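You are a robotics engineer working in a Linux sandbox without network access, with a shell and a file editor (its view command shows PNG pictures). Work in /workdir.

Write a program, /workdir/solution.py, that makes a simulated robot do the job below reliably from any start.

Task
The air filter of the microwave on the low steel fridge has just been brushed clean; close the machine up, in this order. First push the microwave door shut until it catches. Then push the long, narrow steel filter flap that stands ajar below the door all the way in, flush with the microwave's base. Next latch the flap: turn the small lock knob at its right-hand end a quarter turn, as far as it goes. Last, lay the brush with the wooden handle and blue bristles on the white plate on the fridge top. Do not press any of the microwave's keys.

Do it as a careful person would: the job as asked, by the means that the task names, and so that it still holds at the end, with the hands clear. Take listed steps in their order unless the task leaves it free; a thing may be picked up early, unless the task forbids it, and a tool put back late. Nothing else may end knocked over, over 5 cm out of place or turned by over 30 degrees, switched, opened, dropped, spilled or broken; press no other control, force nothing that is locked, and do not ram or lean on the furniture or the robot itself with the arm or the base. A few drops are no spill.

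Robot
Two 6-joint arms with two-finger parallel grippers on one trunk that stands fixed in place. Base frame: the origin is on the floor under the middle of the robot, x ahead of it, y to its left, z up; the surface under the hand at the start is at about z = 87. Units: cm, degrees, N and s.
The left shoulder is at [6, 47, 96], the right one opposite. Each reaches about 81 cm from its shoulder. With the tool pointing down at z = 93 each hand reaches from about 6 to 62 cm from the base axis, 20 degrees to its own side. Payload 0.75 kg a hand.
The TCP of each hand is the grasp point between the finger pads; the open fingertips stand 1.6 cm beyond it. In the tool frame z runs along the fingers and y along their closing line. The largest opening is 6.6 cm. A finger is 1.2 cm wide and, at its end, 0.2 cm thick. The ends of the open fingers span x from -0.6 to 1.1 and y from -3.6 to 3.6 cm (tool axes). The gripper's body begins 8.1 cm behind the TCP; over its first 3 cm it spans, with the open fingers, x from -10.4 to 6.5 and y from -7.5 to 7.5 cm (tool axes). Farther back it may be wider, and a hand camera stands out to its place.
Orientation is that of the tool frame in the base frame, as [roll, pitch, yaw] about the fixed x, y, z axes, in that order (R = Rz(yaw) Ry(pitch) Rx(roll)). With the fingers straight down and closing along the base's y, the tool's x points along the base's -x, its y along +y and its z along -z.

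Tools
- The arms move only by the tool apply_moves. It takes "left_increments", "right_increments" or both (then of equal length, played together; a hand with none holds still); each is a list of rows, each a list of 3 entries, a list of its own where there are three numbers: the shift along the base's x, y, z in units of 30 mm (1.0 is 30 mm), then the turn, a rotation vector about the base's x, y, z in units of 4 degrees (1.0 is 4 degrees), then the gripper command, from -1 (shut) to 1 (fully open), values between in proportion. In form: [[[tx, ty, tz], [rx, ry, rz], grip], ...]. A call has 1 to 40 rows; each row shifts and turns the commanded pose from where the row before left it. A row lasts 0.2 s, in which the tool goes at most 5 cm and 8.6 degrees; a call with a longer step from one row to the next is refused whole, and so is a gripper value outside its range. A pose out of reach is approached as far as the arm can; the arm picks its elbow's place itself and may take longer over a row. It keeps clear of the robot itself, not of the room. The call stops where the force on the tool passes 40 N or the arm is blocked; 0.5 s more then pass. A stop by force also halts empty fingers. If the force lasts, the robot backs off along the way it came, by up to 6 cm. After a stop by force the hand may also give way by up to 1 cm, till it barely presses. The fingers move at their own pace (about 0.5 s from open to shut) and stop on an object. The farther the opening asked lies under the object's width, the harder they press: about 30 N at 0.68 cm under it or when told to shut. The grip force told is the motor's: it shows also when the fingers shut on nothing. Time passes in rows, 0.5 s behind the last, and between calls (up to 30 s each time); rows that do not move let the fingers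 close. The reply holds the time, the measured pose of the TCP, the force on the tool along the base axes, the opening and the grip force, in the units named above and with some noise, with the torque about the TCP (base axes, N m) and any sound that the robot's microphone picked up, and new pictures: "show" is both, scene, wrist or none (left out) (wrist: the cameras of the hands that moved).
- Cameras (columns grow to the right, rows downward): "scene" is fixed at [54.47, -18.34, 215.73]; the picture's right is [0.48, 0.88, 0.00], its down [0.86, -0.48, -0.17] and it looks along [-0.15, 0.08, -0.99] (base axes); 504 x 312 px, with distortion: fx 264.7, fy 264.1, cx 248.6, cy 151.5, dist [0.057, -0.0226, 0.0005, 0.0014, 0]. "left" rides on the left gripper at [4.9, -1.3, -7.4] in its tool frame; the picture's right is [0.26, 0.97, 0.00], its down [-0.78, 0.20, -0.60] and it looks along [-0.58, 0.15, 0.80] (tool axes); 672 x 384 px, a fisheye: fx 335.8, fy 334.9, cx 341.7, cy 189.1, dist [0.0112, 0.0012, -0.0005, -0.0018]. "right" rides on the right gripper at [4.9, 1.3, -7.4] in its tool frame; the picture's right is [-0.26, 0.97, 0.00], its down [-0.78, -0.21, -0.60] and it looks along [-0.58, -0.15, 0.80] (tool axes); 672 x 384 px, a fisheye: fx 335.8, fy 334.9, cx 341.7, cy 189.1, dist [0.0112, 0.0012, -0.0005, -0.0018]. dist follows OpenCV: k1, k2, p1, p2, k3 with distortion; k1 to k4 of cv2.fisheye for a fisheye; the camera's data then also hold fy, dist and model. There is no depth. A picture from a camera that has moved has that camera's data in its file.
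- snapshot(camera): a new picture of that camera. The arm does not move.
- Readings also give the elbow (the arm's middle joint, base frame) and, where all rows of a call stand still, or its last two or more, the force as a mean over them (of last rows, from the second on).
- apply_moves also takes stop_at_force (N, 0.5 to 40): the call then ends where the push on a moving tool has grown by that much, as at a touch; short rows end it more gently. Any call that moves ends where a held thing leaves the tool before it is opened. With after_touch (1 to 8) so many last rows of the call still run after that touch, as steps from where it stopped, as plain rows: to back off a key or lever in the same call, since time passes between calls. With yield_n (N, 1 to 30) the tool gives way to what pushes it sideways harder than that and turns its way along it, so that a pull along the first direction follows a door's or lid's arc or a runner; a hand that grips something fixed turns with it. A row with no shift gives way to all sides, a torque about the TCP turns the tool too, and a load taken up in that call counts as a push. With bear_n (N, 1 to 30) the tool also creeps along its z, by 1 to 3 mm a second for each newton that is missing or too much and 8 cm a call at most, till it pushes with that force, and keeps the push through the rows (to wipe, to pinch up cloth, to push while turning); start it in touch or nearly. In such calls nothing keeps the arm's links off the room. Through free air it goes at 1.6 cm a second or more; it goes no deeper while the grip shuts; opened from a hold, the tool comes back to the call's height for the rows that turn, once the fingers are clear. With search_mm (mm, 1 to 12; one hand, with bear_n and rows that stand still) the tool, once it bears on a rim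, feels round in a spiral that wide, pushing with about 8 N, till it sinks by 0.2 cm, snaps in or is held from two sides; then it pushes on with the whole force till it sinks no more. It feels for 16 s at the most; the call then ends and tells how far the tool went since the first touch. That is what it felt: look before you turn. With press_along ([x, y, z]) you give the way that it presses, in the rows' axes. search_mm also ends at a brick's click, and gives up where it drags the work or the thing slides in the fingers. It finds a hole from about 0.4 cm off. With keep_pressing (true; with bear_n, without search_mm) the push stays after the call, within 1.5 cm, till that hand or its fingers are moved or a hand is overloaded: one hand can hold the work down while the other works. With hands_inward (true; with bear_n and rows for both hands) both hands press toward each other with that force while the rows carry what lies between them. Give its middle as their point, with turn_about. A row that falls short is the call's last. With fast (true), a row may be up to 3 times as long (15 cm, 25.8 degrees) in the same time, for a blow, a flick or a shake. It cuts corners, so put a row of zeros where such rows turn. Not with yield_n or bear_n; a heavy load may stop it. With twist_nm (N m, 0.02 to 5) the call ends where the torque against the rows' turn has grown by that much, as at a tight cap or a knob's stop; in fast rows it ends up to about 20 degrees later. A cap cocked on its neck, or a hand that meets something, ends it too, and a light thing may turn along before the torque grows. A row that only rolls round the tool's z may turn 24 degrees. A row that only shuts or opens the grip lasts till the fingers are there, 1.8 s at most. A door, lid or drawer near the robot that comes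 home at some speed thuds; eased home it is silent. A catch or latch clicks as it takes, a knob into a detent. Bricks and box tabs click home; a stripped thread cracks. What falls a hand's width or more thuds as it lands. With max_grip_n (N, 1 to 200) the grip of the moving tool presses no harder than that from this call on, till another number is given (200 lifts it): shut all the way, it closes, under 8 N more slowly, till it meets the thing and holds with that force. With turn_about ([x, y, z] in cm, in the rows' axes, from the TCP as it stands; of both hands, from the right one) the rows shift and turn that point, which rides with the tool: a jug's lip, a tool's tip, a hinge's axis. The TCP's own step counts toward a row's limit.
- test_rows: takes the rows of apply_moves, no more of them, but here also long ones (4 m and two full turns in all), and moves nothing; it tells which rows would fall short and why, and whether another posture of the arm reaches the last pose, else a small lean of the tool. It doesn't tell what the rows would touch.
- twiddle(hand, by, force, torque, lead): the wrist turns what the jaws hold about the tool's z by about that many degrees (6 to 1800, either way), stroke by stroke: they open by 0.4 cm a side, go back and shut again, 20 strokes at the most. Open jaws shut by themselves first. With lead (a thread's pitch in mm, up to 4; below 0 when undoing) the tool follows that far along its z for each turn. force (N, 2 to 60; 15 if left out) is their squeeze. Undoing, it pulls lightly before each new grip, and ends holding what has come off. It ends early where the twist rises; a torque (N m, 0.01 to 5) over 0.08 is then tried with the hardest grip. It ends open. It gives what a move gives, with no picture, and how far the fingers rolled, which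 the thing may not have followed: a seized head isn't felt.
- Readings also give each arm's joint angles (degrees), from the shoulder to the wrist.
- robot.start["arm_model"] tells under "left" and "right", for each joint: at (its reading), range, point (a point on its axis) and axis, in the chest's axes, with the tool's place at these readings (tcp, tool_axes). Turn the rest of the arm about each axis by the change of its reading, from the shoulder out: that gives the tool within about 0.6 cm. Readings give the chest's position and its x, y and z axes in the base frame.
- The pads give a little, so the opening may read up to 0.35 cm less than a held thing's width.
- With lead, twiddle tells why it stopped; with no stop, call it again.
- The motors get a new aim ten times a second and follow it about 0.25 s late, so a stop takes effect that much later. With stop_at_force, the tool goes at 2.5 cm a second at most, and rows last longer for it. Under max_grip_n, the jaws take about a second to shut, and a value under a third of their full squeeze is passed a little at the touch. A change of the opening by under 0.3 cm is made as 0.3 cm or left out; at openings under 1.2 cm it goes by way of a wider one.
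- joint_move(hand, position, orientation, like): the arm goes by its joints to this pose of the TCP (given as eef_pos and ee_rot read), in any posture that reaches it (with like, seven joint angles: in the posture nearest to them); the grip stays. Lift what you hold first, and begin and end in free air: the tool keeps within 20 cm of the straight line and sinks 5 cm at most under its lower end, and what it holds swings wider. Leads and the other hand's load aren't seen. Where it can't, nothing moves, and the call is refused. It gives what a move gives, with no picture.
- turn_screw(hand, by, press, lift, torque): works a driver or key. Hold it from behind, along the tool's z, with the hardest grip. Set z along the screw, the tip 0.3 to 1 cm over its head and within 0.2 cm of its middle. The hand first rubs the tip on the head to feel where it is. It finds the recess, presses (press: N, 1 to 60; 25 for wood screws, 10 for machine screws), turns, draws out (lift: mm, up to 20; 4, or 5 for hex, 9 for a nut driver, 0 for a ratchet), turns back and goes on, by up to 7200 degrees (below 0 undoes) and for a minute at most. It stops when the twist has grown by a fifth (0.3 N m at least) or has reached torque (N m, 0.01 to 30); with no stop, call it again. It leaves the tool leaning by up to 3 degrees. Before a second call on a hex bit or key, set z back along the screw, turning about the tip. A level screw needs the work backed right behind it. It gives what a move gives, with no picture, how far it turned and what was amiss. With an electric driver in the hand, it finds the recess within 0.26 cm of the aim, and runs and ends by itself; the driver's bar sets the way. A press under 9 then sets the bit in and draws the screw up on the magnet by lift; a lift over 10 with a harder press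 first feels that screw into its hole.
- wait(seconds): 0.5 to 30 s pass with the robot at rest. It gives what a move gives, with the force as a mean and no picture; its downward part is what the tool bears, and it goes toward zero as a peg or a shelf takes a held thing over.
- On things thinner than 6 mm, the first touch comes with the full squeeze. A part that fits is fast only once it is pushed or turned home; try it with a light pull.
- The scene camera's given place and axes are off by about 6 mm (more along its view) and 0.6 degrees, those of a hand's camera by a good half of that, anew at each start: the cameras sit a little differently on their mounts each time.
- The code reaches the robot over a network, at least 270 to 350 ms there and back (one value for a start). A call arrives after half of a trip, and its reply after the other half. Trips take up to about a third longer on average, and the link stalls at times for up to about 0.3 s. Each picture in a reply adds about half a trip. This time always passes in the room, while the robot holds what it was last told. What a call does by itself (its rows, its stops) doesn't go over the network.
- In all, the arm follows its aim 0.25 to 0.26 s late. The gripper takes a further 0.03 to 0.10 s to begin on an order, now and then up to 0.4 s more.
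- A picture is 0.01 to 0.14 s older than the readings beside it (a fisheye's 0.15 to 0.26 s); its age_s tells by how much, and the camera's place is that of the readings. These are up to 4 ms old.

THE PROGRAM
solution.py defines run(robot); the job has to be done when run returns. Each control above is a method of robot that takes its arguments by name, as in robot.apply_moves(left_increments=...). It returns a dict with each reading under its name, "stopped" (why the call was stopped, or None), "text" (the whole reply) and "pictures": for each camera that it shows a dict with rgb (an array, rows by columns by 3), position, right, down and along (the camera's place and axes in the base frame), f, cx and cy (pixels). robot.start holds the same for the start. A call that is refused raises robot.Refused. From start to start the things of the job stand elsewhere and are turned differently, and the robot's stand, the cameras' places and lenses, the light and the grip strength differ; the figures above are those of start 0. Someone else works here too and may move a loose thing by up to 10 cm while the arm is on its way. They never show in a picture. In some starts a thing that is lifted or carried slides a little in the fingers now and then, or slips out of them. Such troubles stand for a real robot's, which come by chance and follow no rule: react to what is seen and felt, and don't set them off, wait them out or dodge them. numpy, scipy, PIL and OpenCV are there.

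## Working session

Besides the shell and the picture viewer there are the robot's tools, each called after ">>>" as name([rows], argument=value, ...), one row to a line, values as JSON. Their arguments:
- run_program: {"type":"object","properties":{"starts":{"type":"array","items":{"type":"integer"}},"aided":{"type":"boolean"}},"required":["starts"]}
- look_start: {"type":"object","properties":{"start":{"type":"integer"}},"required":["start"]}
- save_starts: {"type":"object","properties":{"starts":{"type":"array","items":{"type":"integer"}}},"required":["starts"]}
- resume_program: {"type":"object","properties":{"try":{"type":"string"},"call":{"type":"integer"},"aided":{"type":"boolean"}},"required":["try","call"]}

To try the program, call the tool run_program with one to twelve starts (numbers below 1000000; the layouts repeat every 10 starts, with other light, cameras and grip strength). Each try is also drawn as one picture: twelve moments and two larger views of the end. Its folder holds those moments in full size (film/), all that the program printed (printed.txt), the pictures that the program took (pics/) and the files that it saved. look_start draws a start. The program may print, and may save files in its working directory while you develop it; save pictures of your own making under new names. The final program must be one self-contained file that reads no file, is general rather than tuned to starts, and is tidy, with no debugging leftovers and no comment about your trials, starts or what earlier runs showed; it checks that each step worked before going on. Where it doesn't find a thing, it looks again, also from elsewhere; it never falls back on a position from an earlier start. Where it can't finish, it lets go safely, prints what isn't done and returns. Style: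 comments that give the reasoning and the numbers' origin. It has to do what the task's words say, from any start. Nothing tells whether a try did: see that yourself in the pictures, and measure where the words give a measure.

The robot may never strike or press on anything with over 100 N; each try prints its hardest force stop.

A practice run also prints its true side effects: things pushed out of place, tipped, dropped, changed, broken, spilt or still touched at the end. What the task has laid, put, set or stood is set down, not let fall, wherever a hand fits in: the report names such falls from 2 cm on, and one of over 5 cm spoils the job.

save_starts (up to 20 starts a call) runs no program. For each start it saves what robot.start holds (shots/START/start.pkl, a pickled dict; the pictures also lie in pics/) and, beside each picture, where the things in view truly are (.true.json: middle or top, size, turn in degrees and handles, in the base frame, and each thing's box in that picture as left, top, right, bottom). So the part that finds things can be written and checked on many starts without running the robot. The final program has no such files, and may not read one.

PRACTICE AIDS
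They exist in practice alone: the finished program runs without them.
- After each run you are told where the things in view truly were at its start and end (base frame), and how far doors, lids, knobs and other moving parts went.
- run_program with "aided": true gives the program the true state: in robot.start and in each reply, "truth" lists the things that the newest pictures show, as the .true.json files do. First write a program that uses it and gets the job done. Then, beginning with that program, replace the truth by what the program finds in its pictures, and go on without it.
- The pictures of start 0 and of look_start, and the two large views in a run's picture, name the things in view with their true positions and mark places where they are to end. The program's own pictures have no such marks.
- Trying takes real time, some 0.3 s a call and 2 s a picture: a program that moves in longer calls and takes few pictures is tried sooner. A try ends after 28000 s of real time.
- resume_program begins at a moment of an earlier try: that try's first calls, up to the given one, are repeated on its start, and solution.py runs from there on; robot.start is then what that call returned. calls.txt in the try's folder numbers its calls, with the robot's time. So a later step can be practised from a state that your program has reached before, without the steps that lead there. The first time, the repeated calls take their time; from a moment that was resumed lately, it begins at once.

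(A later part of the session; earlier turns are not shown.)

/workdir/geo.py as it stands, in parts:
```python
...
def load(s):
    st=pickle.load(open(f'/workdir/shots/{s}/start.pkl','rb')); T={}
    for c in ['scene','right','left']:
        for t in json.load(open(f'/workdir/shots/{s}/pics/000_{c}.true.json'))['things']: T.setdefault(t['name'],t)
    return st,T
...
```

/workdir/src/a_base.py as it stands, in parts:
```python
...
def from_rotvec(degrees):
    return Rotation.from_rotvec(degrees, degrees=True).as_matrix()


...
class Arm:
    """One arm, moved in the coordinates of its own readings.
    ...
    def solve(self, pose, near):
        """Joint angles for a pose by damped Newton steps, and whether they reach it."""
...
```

>>> run_program(starts=[0,3,6], aided=true)

```text
start 0: the program ran to its end; ended at 84 s after 71 calls; force stops 0; side effects: none; picture: runs/007_start0/film.png
truly, at the start (base frame, cm): microwave door middle [37.5, 20.7, 107.2], turned to 20.0 degrees (shut 0.0, open 105.0); air filter flap middle [39.8, 15.0, 88.6], turned to 15.0 degrees (shut 0.0, open 60.0); filter lock knob middle [32.8, -9.1, 88.7], turned to 90.0 degrees (shut 0.0, open 90.0); pastry brush middle [44.7, -24.8, 87.6], turned 60.0 degrees; side plate middle [67.2, -33.7, 88.0], turned 167.0 degrees; number one key middle [44.0, -7.5, 113.1], slid to -0.0 (shut 0.0, open 0.2); number three key middle [44.0, -7.5, 109.6], slid to -0.0 (shut 0.0, open 0.2); defrost key middle [44.0, -5.2, 113.8], slid to -0.0 (shut 0.0, open 0.2); half power key middle [44.0, -5.2, 111.8], slid to -0.0 (shut 0.0, open 0.2); medium power key middle [44.0, -5.2, 109.7], slid to -0.0 (shut 0.0, open 0.2); ten more seconds key middle [44.0, -8.6, 96.2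], slid to -0.0 (shut 0.0, open 0.2); double portion key middle [44.0, -5.2, 96.2], slid to -0.0 (shut 0.0, open 0.2)
truly, at the end (base frame, cm): microwave door middle [44.9, 19.4, 107.2], turned to 0.0 degrees (shut 0.0, open 105.0); air filter flap middle [39.8, 15.0, 88.6], turned to 15.0 degrees (shut 0.0, open 60.0); filter lock knob middle [32.8, -9.1, 88.7], turned to 90.0 degrees (shut 0.0, open 90.0); pastry brush middle [44.7, -24.8, 87.6], turned 60.0 degrees; side plate middle [67.2, -33.7, 88.0], turned 167.0 degrees; number seven key middle [44.0, -7.5, 102.5], slid to -0.0 (shut 0.0, open 0.2); number eight key middle [44.0, -9.7, 102.5], slid to -0.0 (shut 0.0, open 0.2); stop key middle [44.0, -5.2, 102.1], slid to -0.0 (shut 0.0, open 0.2); number nine key middle [44.0, -7.5, 99.0], slid to -0.0 (shut 0.0, open 0.2); number zero key middle [44.0, -9.7, 99.0], slid to -0.0 (shut 0.0, open 0.2); start key middle [44.0, -5.2, 98.8], slid to -0.0 (shut 0.0, open 0.2); time key middle [44.0, -5.2, 104.9], slid to -0.0 (shut 0.0, open 0.2); number five key middle [44.0, -7.5, 106.1], slid to -0.0 (shut 0.0, open 0.2); number six key middle [44.0, -9.7, 106.1], slid to -0.0 (shut 0.0, open 0.2); ten more seconds key middle [44.0, -8.6, 96.2], slid to -0.0 (shut 0.0, open 0.2); double portion key middle [44.0, -5.2, 96.2], slid to -0.0 (shut 0.0, open 0.2)
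truly, parts that move: microwave door turns from 0 (shut) to 105 (open) degrees: 20 at the start, 0 to 20 on the way, 0 at the end; air filter flap turns from 0 (shut) to 60 (open) degrees: 15 at the start, 15 to 15 on the way, 15 at the end; filter lock knob turns from 0 (shut) to 90 (open) degrees: 90 at the start, 90 to 90 on the way, 90 at the end; number one key slides from 0 (shut) to 2 (open) mm: -0 at the start, -0 to -0 on the way, -0 at the end; number three key slides from 0 (shut) to 2 (open) mm: -0 at the start, -0 to -0 on the way, -0 at the end; defrost key slides from 0 (shut) to 2 (open) mm: -0 at the start, -0 to -0 on the way, -0 at the end; half power key slides from 0 (shut) to 2 (open) mm: -0 at the start, -0 to -0 on the way, -0 at the end; medium power key slides from 0 (shut) to 2 (open) mm: -0 at the start, -0 to -0 on the way, -0 at the end
[0.9  0.74 0.57] [ 1.82 -1.65  0.49 -0.32 -0.02  0.03  0.21  1.45  0.54  0.25  0.4   0.3 ] 
3 None [-7.8, 10.2, -1.9]
1.5 click [-7.8, 10.5, -1.0]
dict_keys(['stopped', 'text', 'taken', 'truth', 'pictures'])
[1.49 0.72 0.06] [ 1.11 -4.21  2.26 -1.25 -1.53  1.25  0.25  0.98  0.48  0.15  0.4   0.14] 
[0.48 0.11 0.03] [ 0.49 -4.48  2.98 -1.61 -2.39  1.8   0.25  1.02  0.47  0.15  0.4   0.17] 
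[0.27 0.1  0.1 ] [ 0.77 -4.79  3.86 -2.4  -2.4   2.67  0.25  1.07  0.53  0.21  0.41  0.17] 
[0.22 0.49 0.21] [ 0.37 -4.72  3.01  0.13 -2.71  0.46  0.26  1.08  0.53  0.23  0.33  0.13] 
[0.46 0.16 0.13] [ 0.44 -4.56  3.34 -2.23 -2.39  2.57  0.26  1.04  0.53  0.23  0.23  0.14] 
[0.35 0.17 0.05] [ 1.15 -4.2   3.31 -2.6  -1.51  2.61  0.26  1.05  0.51  0.22  0.26  0.12] 
[0.38 0.44 0.25] [ 0.7  -4.9   3.14 -0.69 -2.35  0.75  0.26  1.02  0.51  0.21  0.26  0.13] 
[0.59 0.2  0.16] [-1.08 -4.21  1.52  7.23 -2.28 -7.08  0.27  1.02  0.51  0.21  0.26  0.13] 
[1.39 0.43 0.29] [ 1.04 -5.15  4.56 -1.65 -2.51  2.41  0.27  1.03  0.48  0.22  0.24  0.15] 
[0.85 0.22 0.09] [ 0.5  -4.5   2.71  0.36 -2.65  0.59  0.27  1.02  0.46  0.22  0.25  0.17] 
[0.49 0.04] [ 0.62 -4.55  3.4  -2.28 -2.06  2.02  0.27  1.01  0.46  0.23  0.25  0.17] 
[0.24 0.19 0.09] [ 0.62 -4.52  3.31 -2.16 -2.49  2.38  0.25  1.01  0.45  0.23  0.25  0.17] 
[0.47 0.22 0.39] [ 1.2  -4.12  2.39 -1.75 -1.21  1.61  0.21  0.99  0.46  0.24  0.25  0.19] 
[0.99 0.46 0.14] [-2.48 -2.61  0.17  5.12  4.3  -4.39  0.23  0.99  0.46  0.29  0.25  0.25] 
[3.38 0.33 0.16] [ 0.74 -4.51  3.55 -2.08 -2.35  2.43  0.23  0.99  0.47  0.3   0.26  0.25]

start 3: the program ran to its end; ended at 83 s after 66 calls; force stops 0; side effects: none; picture: runs/007_start3/film.png
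truly, at the start (base frame, cm): microwave door middle [37.5, 20.7, 107.2], turned to 20.0 degrees (shut 0.0, open 105.0); air filter flap middle [39.8, 15.0, 88.6], turned to 15.0 degrees (shut 0.0, open 60.0); filter lock knob middle [32.8, -9.1, 88.7], turned to 90.0 degrees (shut 0.0, open 90.0); pastry brush middle [40.4, -25.9, 87.6], turned -150.0 degrees; side plate middle [65.5, -26.0, 88.0], turned 3.0 degrees; defrost key middle [44.0, -5.2, 113.8], slid to -0.0 (shut 0.0, open 0.2); half power key middle [44.0, -5.2, 111.8], slid to -0.0 (shut 0.0, open 0.2); medium power key middle [44.0, -5.2, 109.7], slid to -0.0 (shut 0.0, open 0.2); full power key middle [44.0, -5.2, 107.7], slid to -0.0 (shut 0.0, open 0.2)
truly, at the end (base frame, cm): microwave door middle [44.9, 19.4, 107.2], turned to -0.0 degrees (shut 0.0, open 105.0); air filter flap middle [39.8, 15.0, 88.6], turned to 15.0 degrees (shut 0.0, open 60.0); filter lock knob middle [32.8, -9.1, 88.7], turned to 90.0 degrees (shut 0.0, open 90.0); pastry brush middle [40.4, -25.9, 87.6], turned -150.0 degrees; side plate middle [65.5, -26.0, 88.0], turned 3.0 degrees; number seven key middle [44.0, -7.4, 102.5], slid to -0.0 (shut 0.0, open 0.2); number nine key middle [44.0, -7.4, 99.0], slid to -0.0 (shut 0.0, open 0.2); number eight key middle [44.0, -9.7, 102.5], slid to -0.0 (shut 0.0, open 0.2); number zero key middle [44.0, -9.7, 99.0], slid to -0.0 (shut 0.0, open 0.2); stop key middle [44.0, -5.2, 102.1], slid to -0.0 (shut 0.0, open 0.2); start key middle [44.0, -5.2, 98.8], slid to -0.0 (shut 0.0, open 0.2); time key middle [44.0, -5.2, 104.9], slid to -0.0 (shut 0.0, open 0.2); ten more seconds key middle [44.0, -8.6, 96.2], slid to -0.0 (shut 0.0, open 0.2); number five key middle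 [44.0, -7.4, 106.1], slid to -0.0 (shut 0.0, open 0.2); number six key middle [44.0, -9.7, 106.1], slid to -0.0 (shut 0.0, open 0.2); double portion key middle [44.0, -5.2, 96.2], slid to -0.0 (shut 0.0, open 0.2)
truly, parts that move: microwave door turns from 0 (shut) to 105 (open) degrees: 20 at the start, -0 to 20 on the way, -0 at the end; air filter flap turns from 0 (shut) to 60 (open) degrees: 15 at the start, 15 to 15 on the way, 15 at the end; filter lock knob turns from 0 (shut) to 90 (open) degrees: 90 at the start, 90 to 90 on the way, 90 at the end; defrost key slides from 0 (shut) to 2 (open) mm: -0 at the start, -0 to -0 on the way, -0 at the end; half power key slides from 0 (shut) to 2 (open) mm: -0 at the start, -0 to -0 on the way, -0 at the end; medium power key slides from 0 (shut) to 2 (open) mm: -0 at the start, -0 to -0 on the way, -0 at the end; full power key slides from 0 (shut) to 2 (open) mm: -0 at the start, -0 to -0 on the way, -0 at the end; number two key slides from 0 (shut) to 2 (open) mm: -0 at the start, -0 to -0 on the way, -0 at the end
[1.11 0.72 0.85] [ 1.65 -1.41  0.36 -0.67  0.06  0.42  0.21  1.45  0.54  0.26  0.4   0.3 ] stopped in row 1 (right hand): the arm was blocked (upper arm on something outside); the commanded pose is now the measured one
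3 click [-8.8, 11.7, -1.6]
dict_keys(['stopped', 'text', 'taken', 'truth', 'pictures'])
[1.16 0.03] [-0.01 -1.15 -0.06  0.85  0.11 -0.26  0.33  1.63  0.68  0.19  0.38  0.16] 
[0.22 0.18 0.9 ] [-0.21 -0.36 -0.38  0.92 -0.05 -0.44  0.33  0.97  0.53  0.24  0.4   0.06] 
[0.19 0.37 0.24] [-0.22 -0.63 -0.36  1.02 -0.16 -0.25  0.19  1.03  0.53  0.22  0.42  0.09] 
[0.14 0.11 0.09] [-0.11 -0.28 -0.87  0.6   0.62 -0.08  0.19  1.02  0.53  0.18  0.42  0.16] 
[0.06] [-0.3  -0.49 -0.73  0.77  0.14 -0.52  0.19  1.03  0.53  0.18  0.42  0.16] 
[0.23 0.27 0.13] [-0.29 -0.5  -0.69  0.98 -0.13 -0.64  0.17  1.02  0.5   0.19  0.41  0.16] 
[0.3  0.34 0.2 ] [-0.21 -0.45 -0.67  0.77  0.1  -0.24  0.15  1.02  0.46  0.19  0.38  0.18] 
[0.81 0.53 0.14] [ 0.05  0.01 -0.45  0.23  0.42 -0.02  0.17  0.99  0.47  0.1   0.4   0.08] 
[0.61 0.22 0.11] [-0.27 -1.13 -0.4   1.13  0.06 -0.15  0.17  1.04  0.47  0.1   0.43  0.08] 
[0.62 0.18 0.15] [-0.29 -0.33 -0.56  0.89  0.38 -0.35  0.17  1.02  0.46  0.11  0.41  0.09] 
[0.43 0.21 0.2 ] [-0.13 -0.52 -0.58  0.84 -0.05 -0.17  0.18  1.02  0.46  0.14  0.38  0.11] 
[0.04] [-0.16 -0.61 -0.62  1.11 -0.11 -0.49  0.18  1.02  0.46  0.14  0.38  0.11] 
[0.74 0.36 0.15] [ 0.14  0.27 -0.41  0.76 -0.1  -0.14  0.19  1.01  0.45  0.12  0.37  0.11] 
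[0.39 0.41 0.23] [ 0.51 -0.1  -0.21 -1.35 -0.67  1.31  0.2   0.99  0.46  0.14  0.39  0.14] 
[0.57 0.12 0.1 ] [-0.22 -0.73 -0.56  1.23  0.01 -0.72  0.21  1.    0.46  0.14  0.39  0.17]

start 6: the program crashed; ended at 89 s after 70 calls; force stops 0; side effects: none; picture: runs/007_start6/film.png
truly, at the start (base frame, cm): microwave door middle [42.5, 15.7, 107.2], turned to 20.0 degrees (shut 0.0, open 105.0); air filter flap middle [44.8, 10.0, 88.6], turned to 15.0 degrees (shut 0.0, open 60.0); filter lock knob middle [37.8, -14.1, 88.7], turned to 90.0 degrees (shut 0.0, open 90.0); pastry brush middle [40.2, -34.1, 87.6], turned 44.0 degrees; side plate middle [65.5, -38.8, 88.0], turned 96.0 degrees; defrost key middle [49.0, -10.2, 113.8], slid to -0.0 (shut 0.0, open 0.2); half power key middle [49.0, -10.2, 111.8], slid to -0.0 (shut 0.0, open 0.2); medium power key middle [49.0, -10.2, 109.7], slid to -0.0 (shut 0.0, open 0.2); full power key middle [49.0, -10.2, 107.7], slid to -0.0 (shut 0.0, open 0.2); time key middle [49.0, -10.2, 104.9], slid to -0.0 (shut 0.0, open 0.2)
truly, at the end (base frame, cm): microwave door middle [49.9, 14.4, 107.2], turned to 0.0 degrees (shut 0.0, open 105.0); air filter flap middle [44.8, 10.0, 88.6], turned to 15.0 degrees (shut 0.0, open 60.0); pastry brush middle [40.2, -34.1, 87.6], turned 44.0 degrees; side plate middle [65.5, -38.8, 88.0], turned 96.0 degrees
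truly, parts that move: microwave door turns from 0 (shut) to 105 (open) degrees: 20 at the start, 0 to 20 on the way, 0 at the end; air filter flap turns from 0 (shut) to 60 (open) degrees: 15 at the start, 15 to 15 on the way, 15 at the end; filter lock knob turns from 0 (shut) to 90 (open) degrees: 90 at the start, 90 to 90 on the way, 90 at the end; defrost key slides from 0 (shut) to 2 (open) mm: -0 at the start, -0 to -0 on the way, -0 at the end; half power key slides from 0 (shut) to 2 (open) mm: -0 at the start, -0 to -0 on the way, -0 at the end; medium power key slides from 0 (shut) to 2 (open) mm: -0 at the start, -0 to -0 on the way, -0 at the end; full power key slides from 0 (shut) to 2 (open) mm: -0 at the start, -0 to -0 on the way, -0 at the end; time key slides from 0 (shut) to 2 (open) mm: -0 at the start, -0 to -0 on the way, -0 at the end
[0.82 0.42 0.08] [-0.26  0.65 -0.43 -0.09 -0.01  0.1   0.36  0.85  0.61  0.45  0.41  0.3 ] 
3 None [-10.2, 12.3, -3.2]
1.5 None [-18.9, 14.1, -1.7]
0 None [-25.7, 13.9, -1.6]
-1 None [-31.1, 14.1, -0.1]
-2 None [-36.1, 15.3, -1.4]
dict_keys(['stopped', 'text', 'taken', 'truth', 'pictures'])
[0.68 0.3  0.17] [ 0.32 -0.03 -0.74 -0.02  0.66  0.2   0.23  0.85  0.57  0.37  0.23  0.24] 
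[0.12 0.21 0.12] [ 0.19 -0.01 -0.98  0.54  0.54 -0.02  0.19  0.86  0.57  0.37  0.21  0.26] 
[0.26 0.18 0.2 ] [-0.05 -0.04 -0.97  0.38  0.35 -0.36  0.19  0.9   0.6   0.34  0.25  0.24] 
[0.36 0.32 0.16] [-0.07 -0.21 -0.87 -0.21  0.58  0.16  0.19  0.9   0.57  0.27  0.25  0.26] 
[0.32 0.27 0.11] [-0.03 -0.25 -1.23  0.61  0.43 -0.63  0.19  0.91  0.54  0.27  0.25  0.25] 
[0.26 0.08] [-0.21 -0.18 -0.91  0.45  0.05 -0.33  0.19  0.91  0.54  0.27  0.25  0.25] 
[0.19 0.12 0.12] [-0.02 -0.17 -0.62  0.21  0.2   0.11  0.19  0.91  0.53  0.27  0.25  0.27] 
[0.18 0.11 0.08] [ 0.26 -0.32 -0.43 -2.2   0.14  2.42  0.2   0.92  0.52  0.32  0.25  0.3 ] 
[0.29 0.11 0.16] [-0.19 -0.45 -1.16  0.46  0.29 -0.35  0.2   0.94  0.54  0.32  0.28  0.3 ] 
[0.43 0.22 0.23] [-0.08 -0.36 -0.67  0.05  0.4  -0.05  0.2   0.94  0.54  0.31  0.27  0.3 ] 
[0.1  0.12 0.07] [ 0.04 -0.56 -0.59  0.24  0.42 -0.22  0.2   0.95  0.52  0.3   0.27  0.29] 
[0.28 0.1  0.16] [-0.17 -0.3  -0.93  0.54  0.16 -0.36  0.19  0.96  0.52  0.31  0.25  0.3 ] 
[0.66 0.31 0.11] [ 0.33  0.14 -0.43 -0.05  0.64  0.51  0.18  0.96  0.52  0.28  0.23  0.27] 
[10.1   8.32 39.62] [ -69.84   45.4   -75.17  290.37  -11.65 -422.86    0.18    0.96    0.52    0.28    0.24    0.29] 
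Traceback (most recent call last):
  File "solution.py", line 255, in run
    try: _run(Spy(robot))
         ~~~~^^^^^^^^^^^^
  File "solution.py", line 227, in run
    go(O+d,aim(p,h,r))
    ~~^^^^^^^^^^^^^^^^
  File "solution.py", line 212, in go
    a.move(g,**kw); e.append(np.linalg.norm(a.pose[0]-g[0]))
    ~~~~~~^^^^^^^^
  File "solution.py", line 163, in move
    raise GiveUp(f'the {self.side} arm cannot reach {np.round(pose[0])}')
<run_path>.GiveUp: the right arm cannot reach [ 20. -56. 114.]
```

```bash
cd /workdir && cat > lg.py <<'E'
import sys,pickle,glob,numpy as np,cv2
sys.path.insert(0,'/workdir/src'); sys.path.insert(0,'/workdir')
from PIL import Image
np.set_printoptions(precision=2,suppress=True,linewidth=190)
def LG(run,s=''): return pickle.load(open(sorted(glob.glob(f'/workdir/runs/{int(run):03d}_start{s or (0 if s==0 else "*")}/log.pkl'))[0],'rb'))
def grid(ims,cols,out='/workdir/pics/a.png'):
    h=max(i.shape[0] for i in ims); w=max(i.shape[1] for i in ims); M=np.zeros((h*((len(ims)+cols-1)//cols),w*cols,3),np.uint8)
    for k,i in enumerate(ims):
        if i.ndim==2: i=np.dstack([i]*3)
        M[(k//cols)*h:(k//cols)*h+i.shape[0],(k%cols)*w:(k%cols)*w+i.shape[1]]=np.clip(i,0,255)
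    Image.fromarray(M).save(out)
class Fake:
    def __init__(s,lg): s.start=lg[0][3]
E
python3 -c "
from lg import *
for s in (0,3,6):
    lg=LG(7,s); print('==',s,lg[0][3]['right_joint angles'])
    for i,e in enumerate(lg):
        if e[1]=='apply_moves' and (i<4 or i>65 or e[3].get('heard')): print(i,len(list(e[2].values())[0]),e[3]['right_joint angles'],e[3]['right_elbow'],e[3]['right_force'],[l for l in e[3]['text'].split('\n') if ':' not in l[:22] or 'heard' in l][:4])
print(lg[4][3]['text'], lg[4][3]['taken'])
"
```

```text
== 0 [49.1, 2.7, 0.0, 66.8, 0.1, 111.1, 49.1]
1 10 [81.5, -33.5, 0.0, 121.2, -43.6, 65.0, 66.1] [4.29, -58.4, 124.32] [-4.2, -3.1, -8.1] ["right joints allow a turn about the tool's z of: [110.0, -240.0]", 'the right upper arm leant on something, up to 18 N', 'stopped in row 10 (right hand): the arm was blocked (upper arm on something outside); the commanded pose is now the measured one']
2 1 [83.7, -33.8, 0.0, 124.6, -50.3, 64.0, 71.1] [4.7, -58.69, 124.22] [12.8, 25.5, 6.5] ["right joints allow a turn about the tool's z of: [100.0, -240.0]", 'the right upper arm leant on something, up to 27 N']
3 1 [85.0, -34.0, 0.0, 126.2, -51.2, 63.9, 71.6] [5.0, -58.82, 124.22] [15.8, 35.0, 5.5] ["right joints allow a turn about the tool's z of: [100.0, -240.0]", 'the right upper arm leant on something, up to 38 N', 'hardest press of base, trunk or arm so far: 36 N']
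9 1 [85.3, -33.8, 0.0, 126.5, -51.6, 63.9, 71.9] [5.0, -58.72, 124.2] [1.1, 0.6, -1.9] ["left joints allow a turn about the tool's z of: [270.0, -80.0]", 'the right upper arm leant on something, up to 8 N', 'heard: click', 'hardest press of base, trunk or arm so far: 40 N']
66 1 [22.8, -15.5, 0.0, 123.1, 41.5, 32.5, -55.0] [3.91, -47.89, 126.5] [-8.9, -3.5, -4.1] ["right joints allow a turn about the tool's z of: [230.0, -120.0]", 'hardest press of base, trunk or arm so far: 40 N']
68 10 [64.4, 16.8, 0.0, 94.2, -54.7, 66.2, 91.0] [12.19, -34.09, 123.01] [-4.6, -14.2, -2.2] ["right joints allow a turn about the tool's z of: [80.0, -260.0]", 'hardest press of base, trunk or arm so far: 40 N']
69 2 [67.9, 14.7, 0.0, 97.9, -60.9, 60.0, 96.8] [10.97, -34.58, 123.5] [5.4, 16.0, -0.3] ["right joints allow a turn about the tool's z of: [70.0, -270.0]", 'hardest press of base, trunk or arm so far: 40 N']
70 1 [67.6, 14.3, 0.0, 98.1, -61.6, 59.2, 97.6] [10.98, -34.81, 123.62] [-0.7, 1.3, -6.8] ["right joints allow a turn about the tool's z of: [70.0, -270.0]", 'hardest press of base, trunk or arm so far: 40 N']
== 3 [48.9, -2.3, 0.0, 72.8, 0.0, 110.0, 48.8]
1 10 [80.2, -32.9, 0.0, 119.5, -41.3, 66.4, 65.0] [4.1, -58.11, 124.41] [-3.1, -3.2, -8.2] ["right joints allow a turn about the tool's z of: [110.0, -240.0]", 'the right upper arm leant on something, up to 17 N', 'stopped in row 10 (right hand): the arm was blocked; the commanded pose is now the measured one']
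2 2 [83.7, -33.4, 0.0, 124.9, -50.3, 63.9, 71.0] [4.71, -58.5, 124.3] [13.2, 29.0, 5.2] ["right joints allow a turn about the tool's z of: [100.0, -240.0]", 'the right upper arm leant on something, up to 35 N', 'hardest press of base, trunk or arm so far: 34 N']
3 1 [84.6, -33.3, 0.0, 125.9, -50.9, 63.9, 71.3] [4.89, -58.5, 124.31] [-1.0, 2.5, -1.2] ["right joints allow a turn about the tool's z of: [100.0, -240.0]", 'the right upper arm leant on something, up to 45 N', 'hardest press of base, trunk or arm so far: 44 N', 'stopped in row 1 (right hand): the arm was blocked (upper arm on something outside); the commanded pose is now the measured one']
8 1 [84.7, -33.3, 0.0, 125.9, -51.0, 63.8, 70.9] [4.91, -58.4, 124.29] [-1.0, 4.6, 0.4] ["left joints allow a turn about the tool's z of: [270.0, -70.0]", 'the right upper arm leant on something, up to 8 N', 'heard: click', 'hardest press of base, trunk or arm so far: 44 N']
== 6 [37.1, -5.3, 0.0, 76.2, 0.0, 109.6, 37.0]
1 10 [85.2, -36.0, 0.0, 125.3, -50.4, 63.8, 70.8] [4.9, -59.69, 123.79] [-0.4, 9.6, 7.1] ["right joints allow a turn about the tool's z of: [100.0, -240.0]"]
2 1 [85.6, -34.6, 0.0, 126.4, -51.1, 64.1, 71.3] [5.11, -59.1, 124.11] [0.8, 1.1, 4.2] ["right joints allow a turn about the tool's z of: [100.0, -240.0]"]
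3 1 [85.7, -35.2, 0.0, 126.2, -51.3, 64.1, 72.0] [5.11, -59.4, 123.9] [-1.6, 2.4, -7.0] ["right joints allow a turn about the tool's z of: [100.0, -240.0]"]
7 10 [85.7, -35.3, 0.0, 125.7, -51.2, 64.0, 71.9] [5.12, -59.5, 123.91] [0.8, 2.7, -2.7] ["left joints allow a turn about the tool's z of: [260.0, -80.0]", 'heard: click']
67 6 [37.0, -21.5, 0.0, 138.7, -24.3, 8.3, 26.3] [1.7, -50.31, 126.09] [-4.1, -3.8, -1.8] ["right hand out of reach, approached as far as the arm can: row 3 (row 3: the arm can't take that pose from this posture; short by 1.4 cm and 3.0 degrees)", "right joints allow a turn about the tool's z of: [150.0, -210.0]"]
68 13 [34.6, -22.1, 0.0, 138.6, -44.1, 1.8, 43.0] [1.3, -50.3, 126.0] [10.2, 5.2, 0.6] ["right hand out of reach, approached as far as the arm can: row 2 (row 2: the arm can't take that pose from this posture; short by 2.3 cm and 7.0 degrees)", "right joints allow a turn about the tool's z of: [130.0, -280.0]"]
69 22 [30.7, -30.2, 0.0, 149.5, -85.0, 125.3, 157.5] [-2.58, -52.11, 124.9] [0.0, -0.8, 5.6] ['right hand out of reach, approached as far as the arm can: row 19 (row 19: joint 5 at its end (1 is at the shoulder); short by 0.9 cm and 3.0 degrees)', "right joints allow a turn about the tool's z of: [10.0, -330.0]"]
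taken 
```

View /workdir/runs/007_start3/film.png

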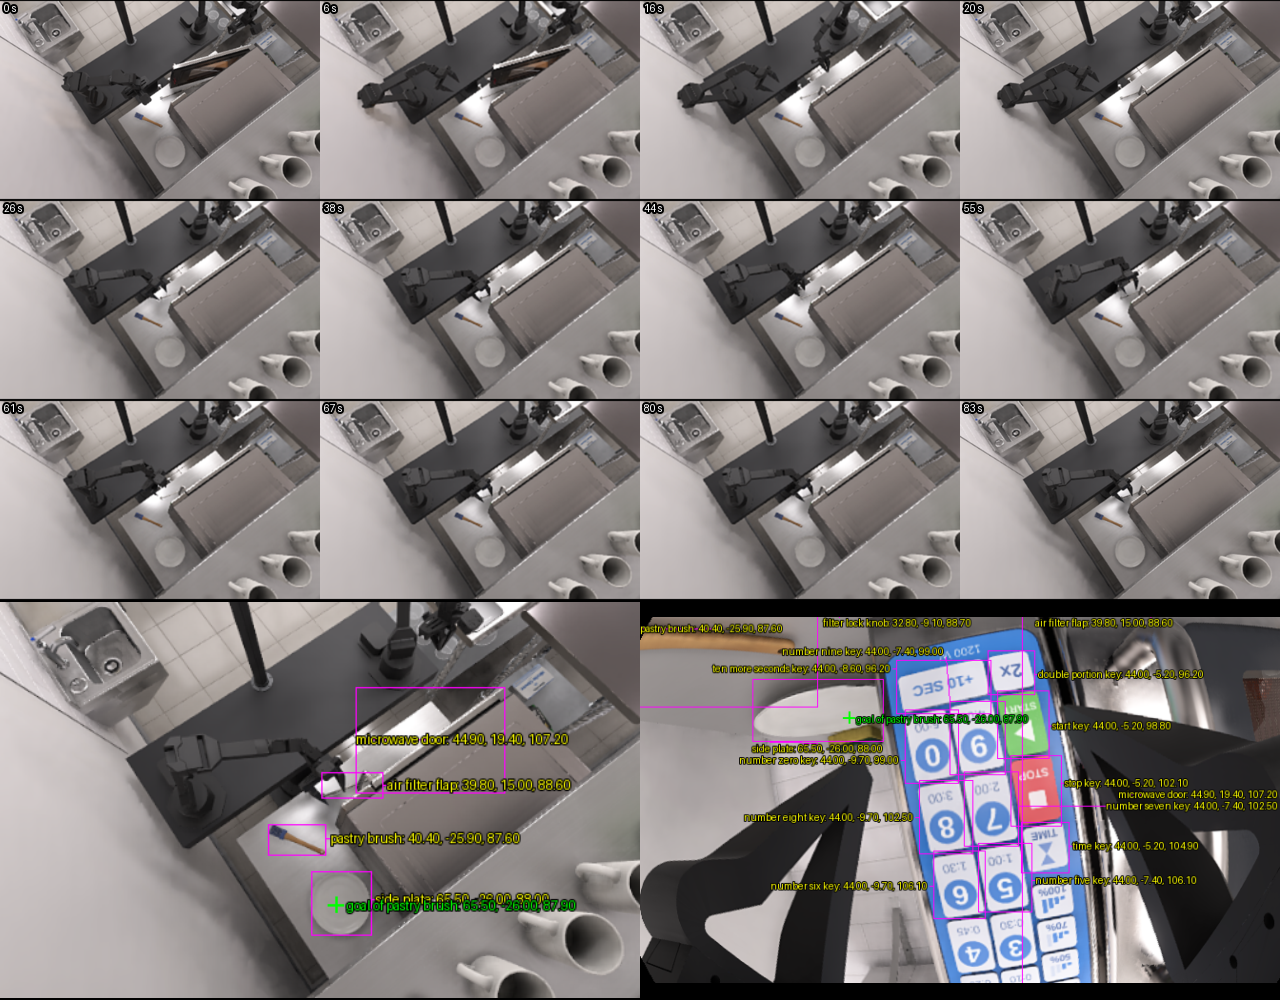

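```bash
cd /workdir && python3 -c "
from lg import *
from a_base import *
lg=LG(7,6); a=Arm(Fake(lg),'right'); cmd=a.pose; qc0=q0=a.joints; t0=0
for i,e in enumerate(lg[:66]):
    if e[1]!='apply_moves': continue
    rows=e[2].get('right_increments',[])
    for r in rows: cmd=(cmd[0]+np.array(r[0])*3,from_rotvec(np.array(r[1])*4)@cmd[1])
    a.reply=e[3]; q=a.joints; qc=a.solve(cmd,q)[0]
    print(i,len(rows),'%.1f'%(e[3]['time_s']-t0),'dc',qc-qc0,'dq',q-q0,'lag',qc-q); qc0,q0,t0=qc,q,e[3]['time_s']
"
```

```text
1 10 2.7 dc [ 48.44 -31.03  49.6  -51.05 -46.08  34.6 ] dq [ 48.16 -30.76  49.18 -50.34 -45.79  33.82] lag [ 0.27 -0.27  0.42 -0.71 -0.29  0.78]
2 1 1.0 dc [ 0.07  3.13  0.71 -0.46  0.91  0.48] dq [ 0.25  1.38  1.08 -0.65  0.19  0.37] lag [ 0.09  1.48  0.05 -0.52  0.43  0.9 ]
3 1 1.1 dc [-0.51 -2.2  -1.25  0.62 -0.8   0.07] dq [ 0.25 -0.56 -0.15 -0.29  0.11  0.92] lag [-0.67 -0.17 -1.05  0.4  -0.48  0.04]
5 0 1.9 dc [-0.  0. -0.  0.  0. -0.] dq [-0.11 -0.08 -0.34  0.14 -0.04 -0.13] lag [-0.56 -0.09 -0.71  0.25 -0.44  0.18]
6 0 3.5 dc [ 0.  0.  0. -0.  0.  0.] dq [ 0.02 -0.   -0.11 -0.02 -0.07  0.05] lag [-0.58 -0.09 -0.6   0.28 -0.37  0.12]
7 0 2.9 dc [-0. -0. -0.  0. -0. -0.] dq [-0.07 -0.07 -0.09  0.12 -0.06 -0.15] lag [-0.51 -0.01 -0.51  0.16 -0.3   0.27]
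8 0 1.0 dc [ 0.  0.  0. -0.  0.  0.] dq [ 0.05 -0.03  0.04 -0.12 -0.02  0.13] lag [-0.56  0.02 -0.55  0.27 -0.29  0.14]
9 0 1.1 dc [ 0.  0. -0. -0.  0.  0.] dq [ 0.    0.02 -0.05  0.01  0.02 -0.02] lag [-0.56 -0.   -0.5   0.26 -0.31  0.16]
10 0 1.0 dc [ 0.  0.  0. -0.  0.  0.] dq [ 0.06 -0.01 -0.07  0.02  0.08  0.02] lag [-0.61  0.01 -0.43  0.24 -0.39  0.14]
11 0 1.0 dc [ 0.  0.  0. -0.  0.  0.] dq [ 0.03 -0.   -0.02 -0.    0.04  0.01] lag [-0.65  0.01 -0.41  0.25 -0.42  0.13]
12 0 1.4 dc [-0. -0. -0.  0. -0. -0.] dq [-0.06 -0.06 -0.    0.08 -0.1  -0.11] lag [-0.59  0.08 -0.41  0.17 -0.32  0.24]
13 0 1.8 dc [-0.  0. -0.  0.  0. -0.] dq [-0.01 -0.01 -0.03  0.02  0.    0.01] lag [-0.58  0.09 -0.38  0.15 -0.32  0.23]
14 0 3.7 dc [-0. -0.  0. -0. -0.  0.] dq [-0.05 -0.03  0.01 -0.08 -0.08  0.05] lag [-0.53  0.11 -0.39  0.23 -0.24  0.18]
16 5 2.3 dc [-22.24  22.78  -6.81 -12.52 -17.4   11.04] dq [-22.86  22.12  -5.8  -12.63 -18.1   11.32] lag [ 0.09  0.77 -1.4   0.34  0.46 -0.1 ]
17 1 1.1 dc [ 1.39 -2.39 -0.35  1.72  1.66 -1.1 ] dq [ 1.16 -0.57 -0.57  1.64  1.52 -1.03] lag [ 0.32 -1.05 -1.18  0.43  0.6  -0.17]
18 1 1.0 dc [-0.88 -0.13  1.36 -1.16 -1.05  0.66] dq [-0.77 -0.39  0.41 -0.1  -1.03 -0.16] lag [ 0.22 -0.78 -0.22 -0.63  0.58  0.65]
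20 3 2.0 dc [-5.61 15.65 -6.97 -0.55 -3.71  5.23] dq [-5.6  13.97 -5.62 -1.58 -3.76  5.78] lag [ 0.21  0.89 -1.57  0.4   0.63  0.1 ]
21 1 1.1 dc [ 0.55  0.06 -0.24  1.44  0.64 -0.78] dq [ 0.45  0.1  -0.25  0.86  0.49  0.05] lag [ 0.31  0.85 -1.56  0.98  0.78 -0.72]
22 1 1.0 dc [-0.6  -1.73  0.   -0.77 -0.59 -0.29] dq [-0.26  0.02 -0.29  0.12 -0.01 -0.98] lag [-0.03 -0.89 -1.26  0.09  0.21 -0.03]
24 2 1.8 dc [  0.73  12.84 -10.51   0.23   8.48   7.52] dq [ 0.58 10.82 -9.85 -0.53  7.83  7.66] lag [ 0.12  1.13 -1.92  0.85  0.86 -0.16]
25 1 1.0 dc [-0.59  0.26 -0.33 -0.79  0.1  -0.84] dq [-0.22  0.5  -0.79 -0.16  0.32 -0.4 ] lag [-0.25  0.89 -1.47  0.22  0.63 -0.6 ]
26 1 1.0 dc [-0.02 -1.86  1.39  0.78 -0.56  0.  ] dq [-0.03  0.07  0.25  0.43  0.09 -0.35] lag [-0.24 -1.04 -0.32  0.57 -0.01 -0.25]
28 5 2.3 dc [  0.    -0.18   0.1   -0.86  -0.16 -30.  ] dq [ -0.18  -0.11   0.37  -0.06  -0.5  -30.06] lag [-0.06 -1.11 -0.59 -0.23  0.33 -0.19]
29 1 1.2 dc [ 0.37 -0.17 -1.41 -0.26  0.72  0.88] dq [ 0.12 -0.17 -0.6  -0.4   0.22  0.26] lag [ 0.2  -1.11 -1.4  -0.08  0.83  0.44]
30 1 1.0 dc [ 0.06 -0.    1.38  0.76 -0.    0.11] dq [ 0.19 -0.13  0.2   0.89  0.31  0.11] lag [ 0.07 -0.98 -0.22 -0.22  0.52  0.43]
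32 5 2.3 dc [-0.5  -0.8   4.29 -0.96 -2.24 32.27] dq [-0.16 -0.48  4.79 -1.84 -1.59 33.29] lag [-0.27 -1.3  -0.71  0.67 -0.13 -0.58]
33 1 1.1 dc [-0.   -0.19 -1.55  1.68 -0.46 -1.5 ] dq [ 0.01 -0.29 -0.64  1.45 -0.87 -1.21] lag [-0.28 -1.2  -1.62  0.9   0.28 -0.87]
34 1 1.0 dc [-0.01  1.85  1.26 -0.71  0.75  0.63] dq [-0.09 -0.07  0.41 -0.06  0.3   0.08] lag [-0.2   0.72 -0.77  0.25  0.72 -0.33]
36 2 1.7 dc [ 9.94 -3.12  6.36 -9.81  7.59 14.98] dq [ 9.76 -1.37  5.87 -9.31  8.08 14.34] lag [-0.01 -1.03 -0.27 -0.25  0.23  0.31]
37 1 1.1 dc [-0.52  1.95  0.39 -0.56 -0.92  0.64] dq [-0.12  0.23  0.53 -1.25 -0.51  1.24] lag [-0.41  0.69 -0.41  0.44 -0.18 -0.29]
39 5 2.5 dc [ -0.01  -1.86  -1.18   0.94   0.57 -30.84] dq [ -0.25  -0.08  -0.5    0.93  -0.04 -30.83] lag [-0.17 -1.1  -1.08  0.44  0.43 -0.31]
40 1 1.1 dc [ 0.58 -0.    1.45 -0.8   0.13  0.76] dq [ 0.23 -0.07  0.52 -0.1   0.04 -0.14] lag [ 0.17 -1.02 -0.15 -0.25  0.52  0.6 ]
41 1 1.0 dc [-0.39  1.8  -1.16 -0.11  0.06  0.27] dq [-0.    0.02 -0.18 -0.42  0.15  0.54] lag [-0.21  0.75 -1.14  0.05  0.42  0.32]
43 5 2.4 dc [-30.   -20.94   8.37  67.65 -38.83 -74.56] dq [-30.12 -18.74   7.94  68.62 -38.14 -75.93] lag [-0.09 -1.44 -0.71 -0.92 -0.27  1.7 ]
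44 1 1.1 dc [ 0.49 -0.37  1.5  -1.93 -0.22  2.39] dq [-0.06 -0.56  0.76 -0.58 -0.49  1.67] lag [ 0.46 -1.24  0.04 -2.28 -0.    2.42]
45 1 1.1 dc [ 0.11  1.94 -1.24 -0.54  0.66  0.12] dq [ 0.08  0.04 -0.22  0.11  0.29 -0.45] lag [ 0.5   0.65 -0.99 -2.93  0.37  2.98]
47 8 2.9 dc [ 27.62  30.98 -41.25 -50.28  56.93  86.86] dq [ 28.04  30.72 -40.04 -53.89  56.17  89.93] lag [ 0.08  0.92 -2.2   0.68  1.13 -0.1 ]
48 1 1.0 dc [-0.77  0.33 -1.26  2.55  0.75 -3.4 ] dq [-0.23  0.7  -1.71  2.19  1.21 -2.58] lag [-0.46  0.55 -1.75  1.04  0.68 -0.91]
49 1 1.1 dc [-0.1  -2.08  1.34  0.24 -0.8  -0.15] dq [-0.19  0.    0.05  0.61  0.08 -0.56] lag [-0.38 -1.54 -0.47  0.67 -0.2  -0.51]
51 5 2.3 dc [-10.3  -21.96   6.01  26.61  -9.32 -43.3 ] dq [-10.3  -22.1    6.61  26.73 -10.09 -43.4 ] lag [-0.37 -1.4  -1.06  0.55  0.57 -0.41]
52 1 1.0 dc [ 0.43 -0.    1.71 -0.88 -0.    0.85] dq [ 0.04 -0.19  0.53 -0.33  0.29  0.17] lag [ 0.01 -1.21  0.11  0.01  0.28  0.26]
53 1 1.0 dc [-0.4   1.88  0.07  0.7  -0.54  0.05] dq [-0.15  0.04  0.48  0.56 -0.42  0.05] lag [-0.24  0.62 -0.3   0.15  0.17  0.27]
55 5 2.4 dc [  6.86   7.82  14.34 -48.96  -7.91  49.66] dq [  6.49   8.03  14.19 -48.74  -8.25  50.  ] lag [ 0.13  0.41 -0.15 -0.06  0.51 -0.08]
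56 1 1.0 dc [-0.   -2.05 -1.1   0.81 -0.7  -0.94] dq [ 0.07  0.02 -0.34  0.29 -0.03 -0.7 ] lag [ 0.06 -1.67 -0.91  0.45 -0.16 -0.31]
57 1 1.1 dc [-0.4  -0.12  1.25 -0.66 -0.08  0.81] dq [-0.24 -0.36  0.49 -0.21 -0.61  0.48] lag [-0.1  -1.44 -0.15 -0.01  0.37  0.02]
59 3 1.9 dc [-2.98  6.43  0.72 15.01 -6.12 -6.47] dq [-2.8   4.17  1.28 13.96 -5.73 -5.54] lag [-0.28  0.82 -0.71  1.05 -0.03 -0.91]
60 1 1.0 dc [-0.12  0.4  -1.62  0.46 -0.17 -0.38] dq [-0.15  0.53 -0.74  0.63 -0.36 -0.63] lag [-0.25  0.7  -1.59  0.88  0.17 -0.66]
61 1 1.1 dc [ 0.41 -1.96  1.1  -0.67  0.65  0.7 ] dq [ 0.22  0.06 -0.25  0.05  0.55  0.02] lag [-0.06 -1.32 -0.25  0.15  0.26  0.02]
63 5 2.3 dc [  7.31 -28.17  40.57 -22.69 -13.46  17.85] dq [  6.73 -28.57  40.1  -22.84 -13.43  17.98] lag [ 0.52 -0.92  0.23  0.3   0.22 -0.1 ]
64 1 1.0 dc [ 0.49  2.25  0.63  0.69  0.81 -0.64] dq [ 0.68  0.1   0.89  1.01  0.47 -1.09] lag [ 0.33  1.23 -0.03 -0.02  0.57  0.34]
65 1 1.2 dc [-0.49  0.15 -1.2  -1.16 -0.59  1.19] dq [-0.4   0.31 -0.3  -0.77 -0.65  0.52] lag [ 0.24  1.06 -0.93 -0.41  0.62  1.01]
```

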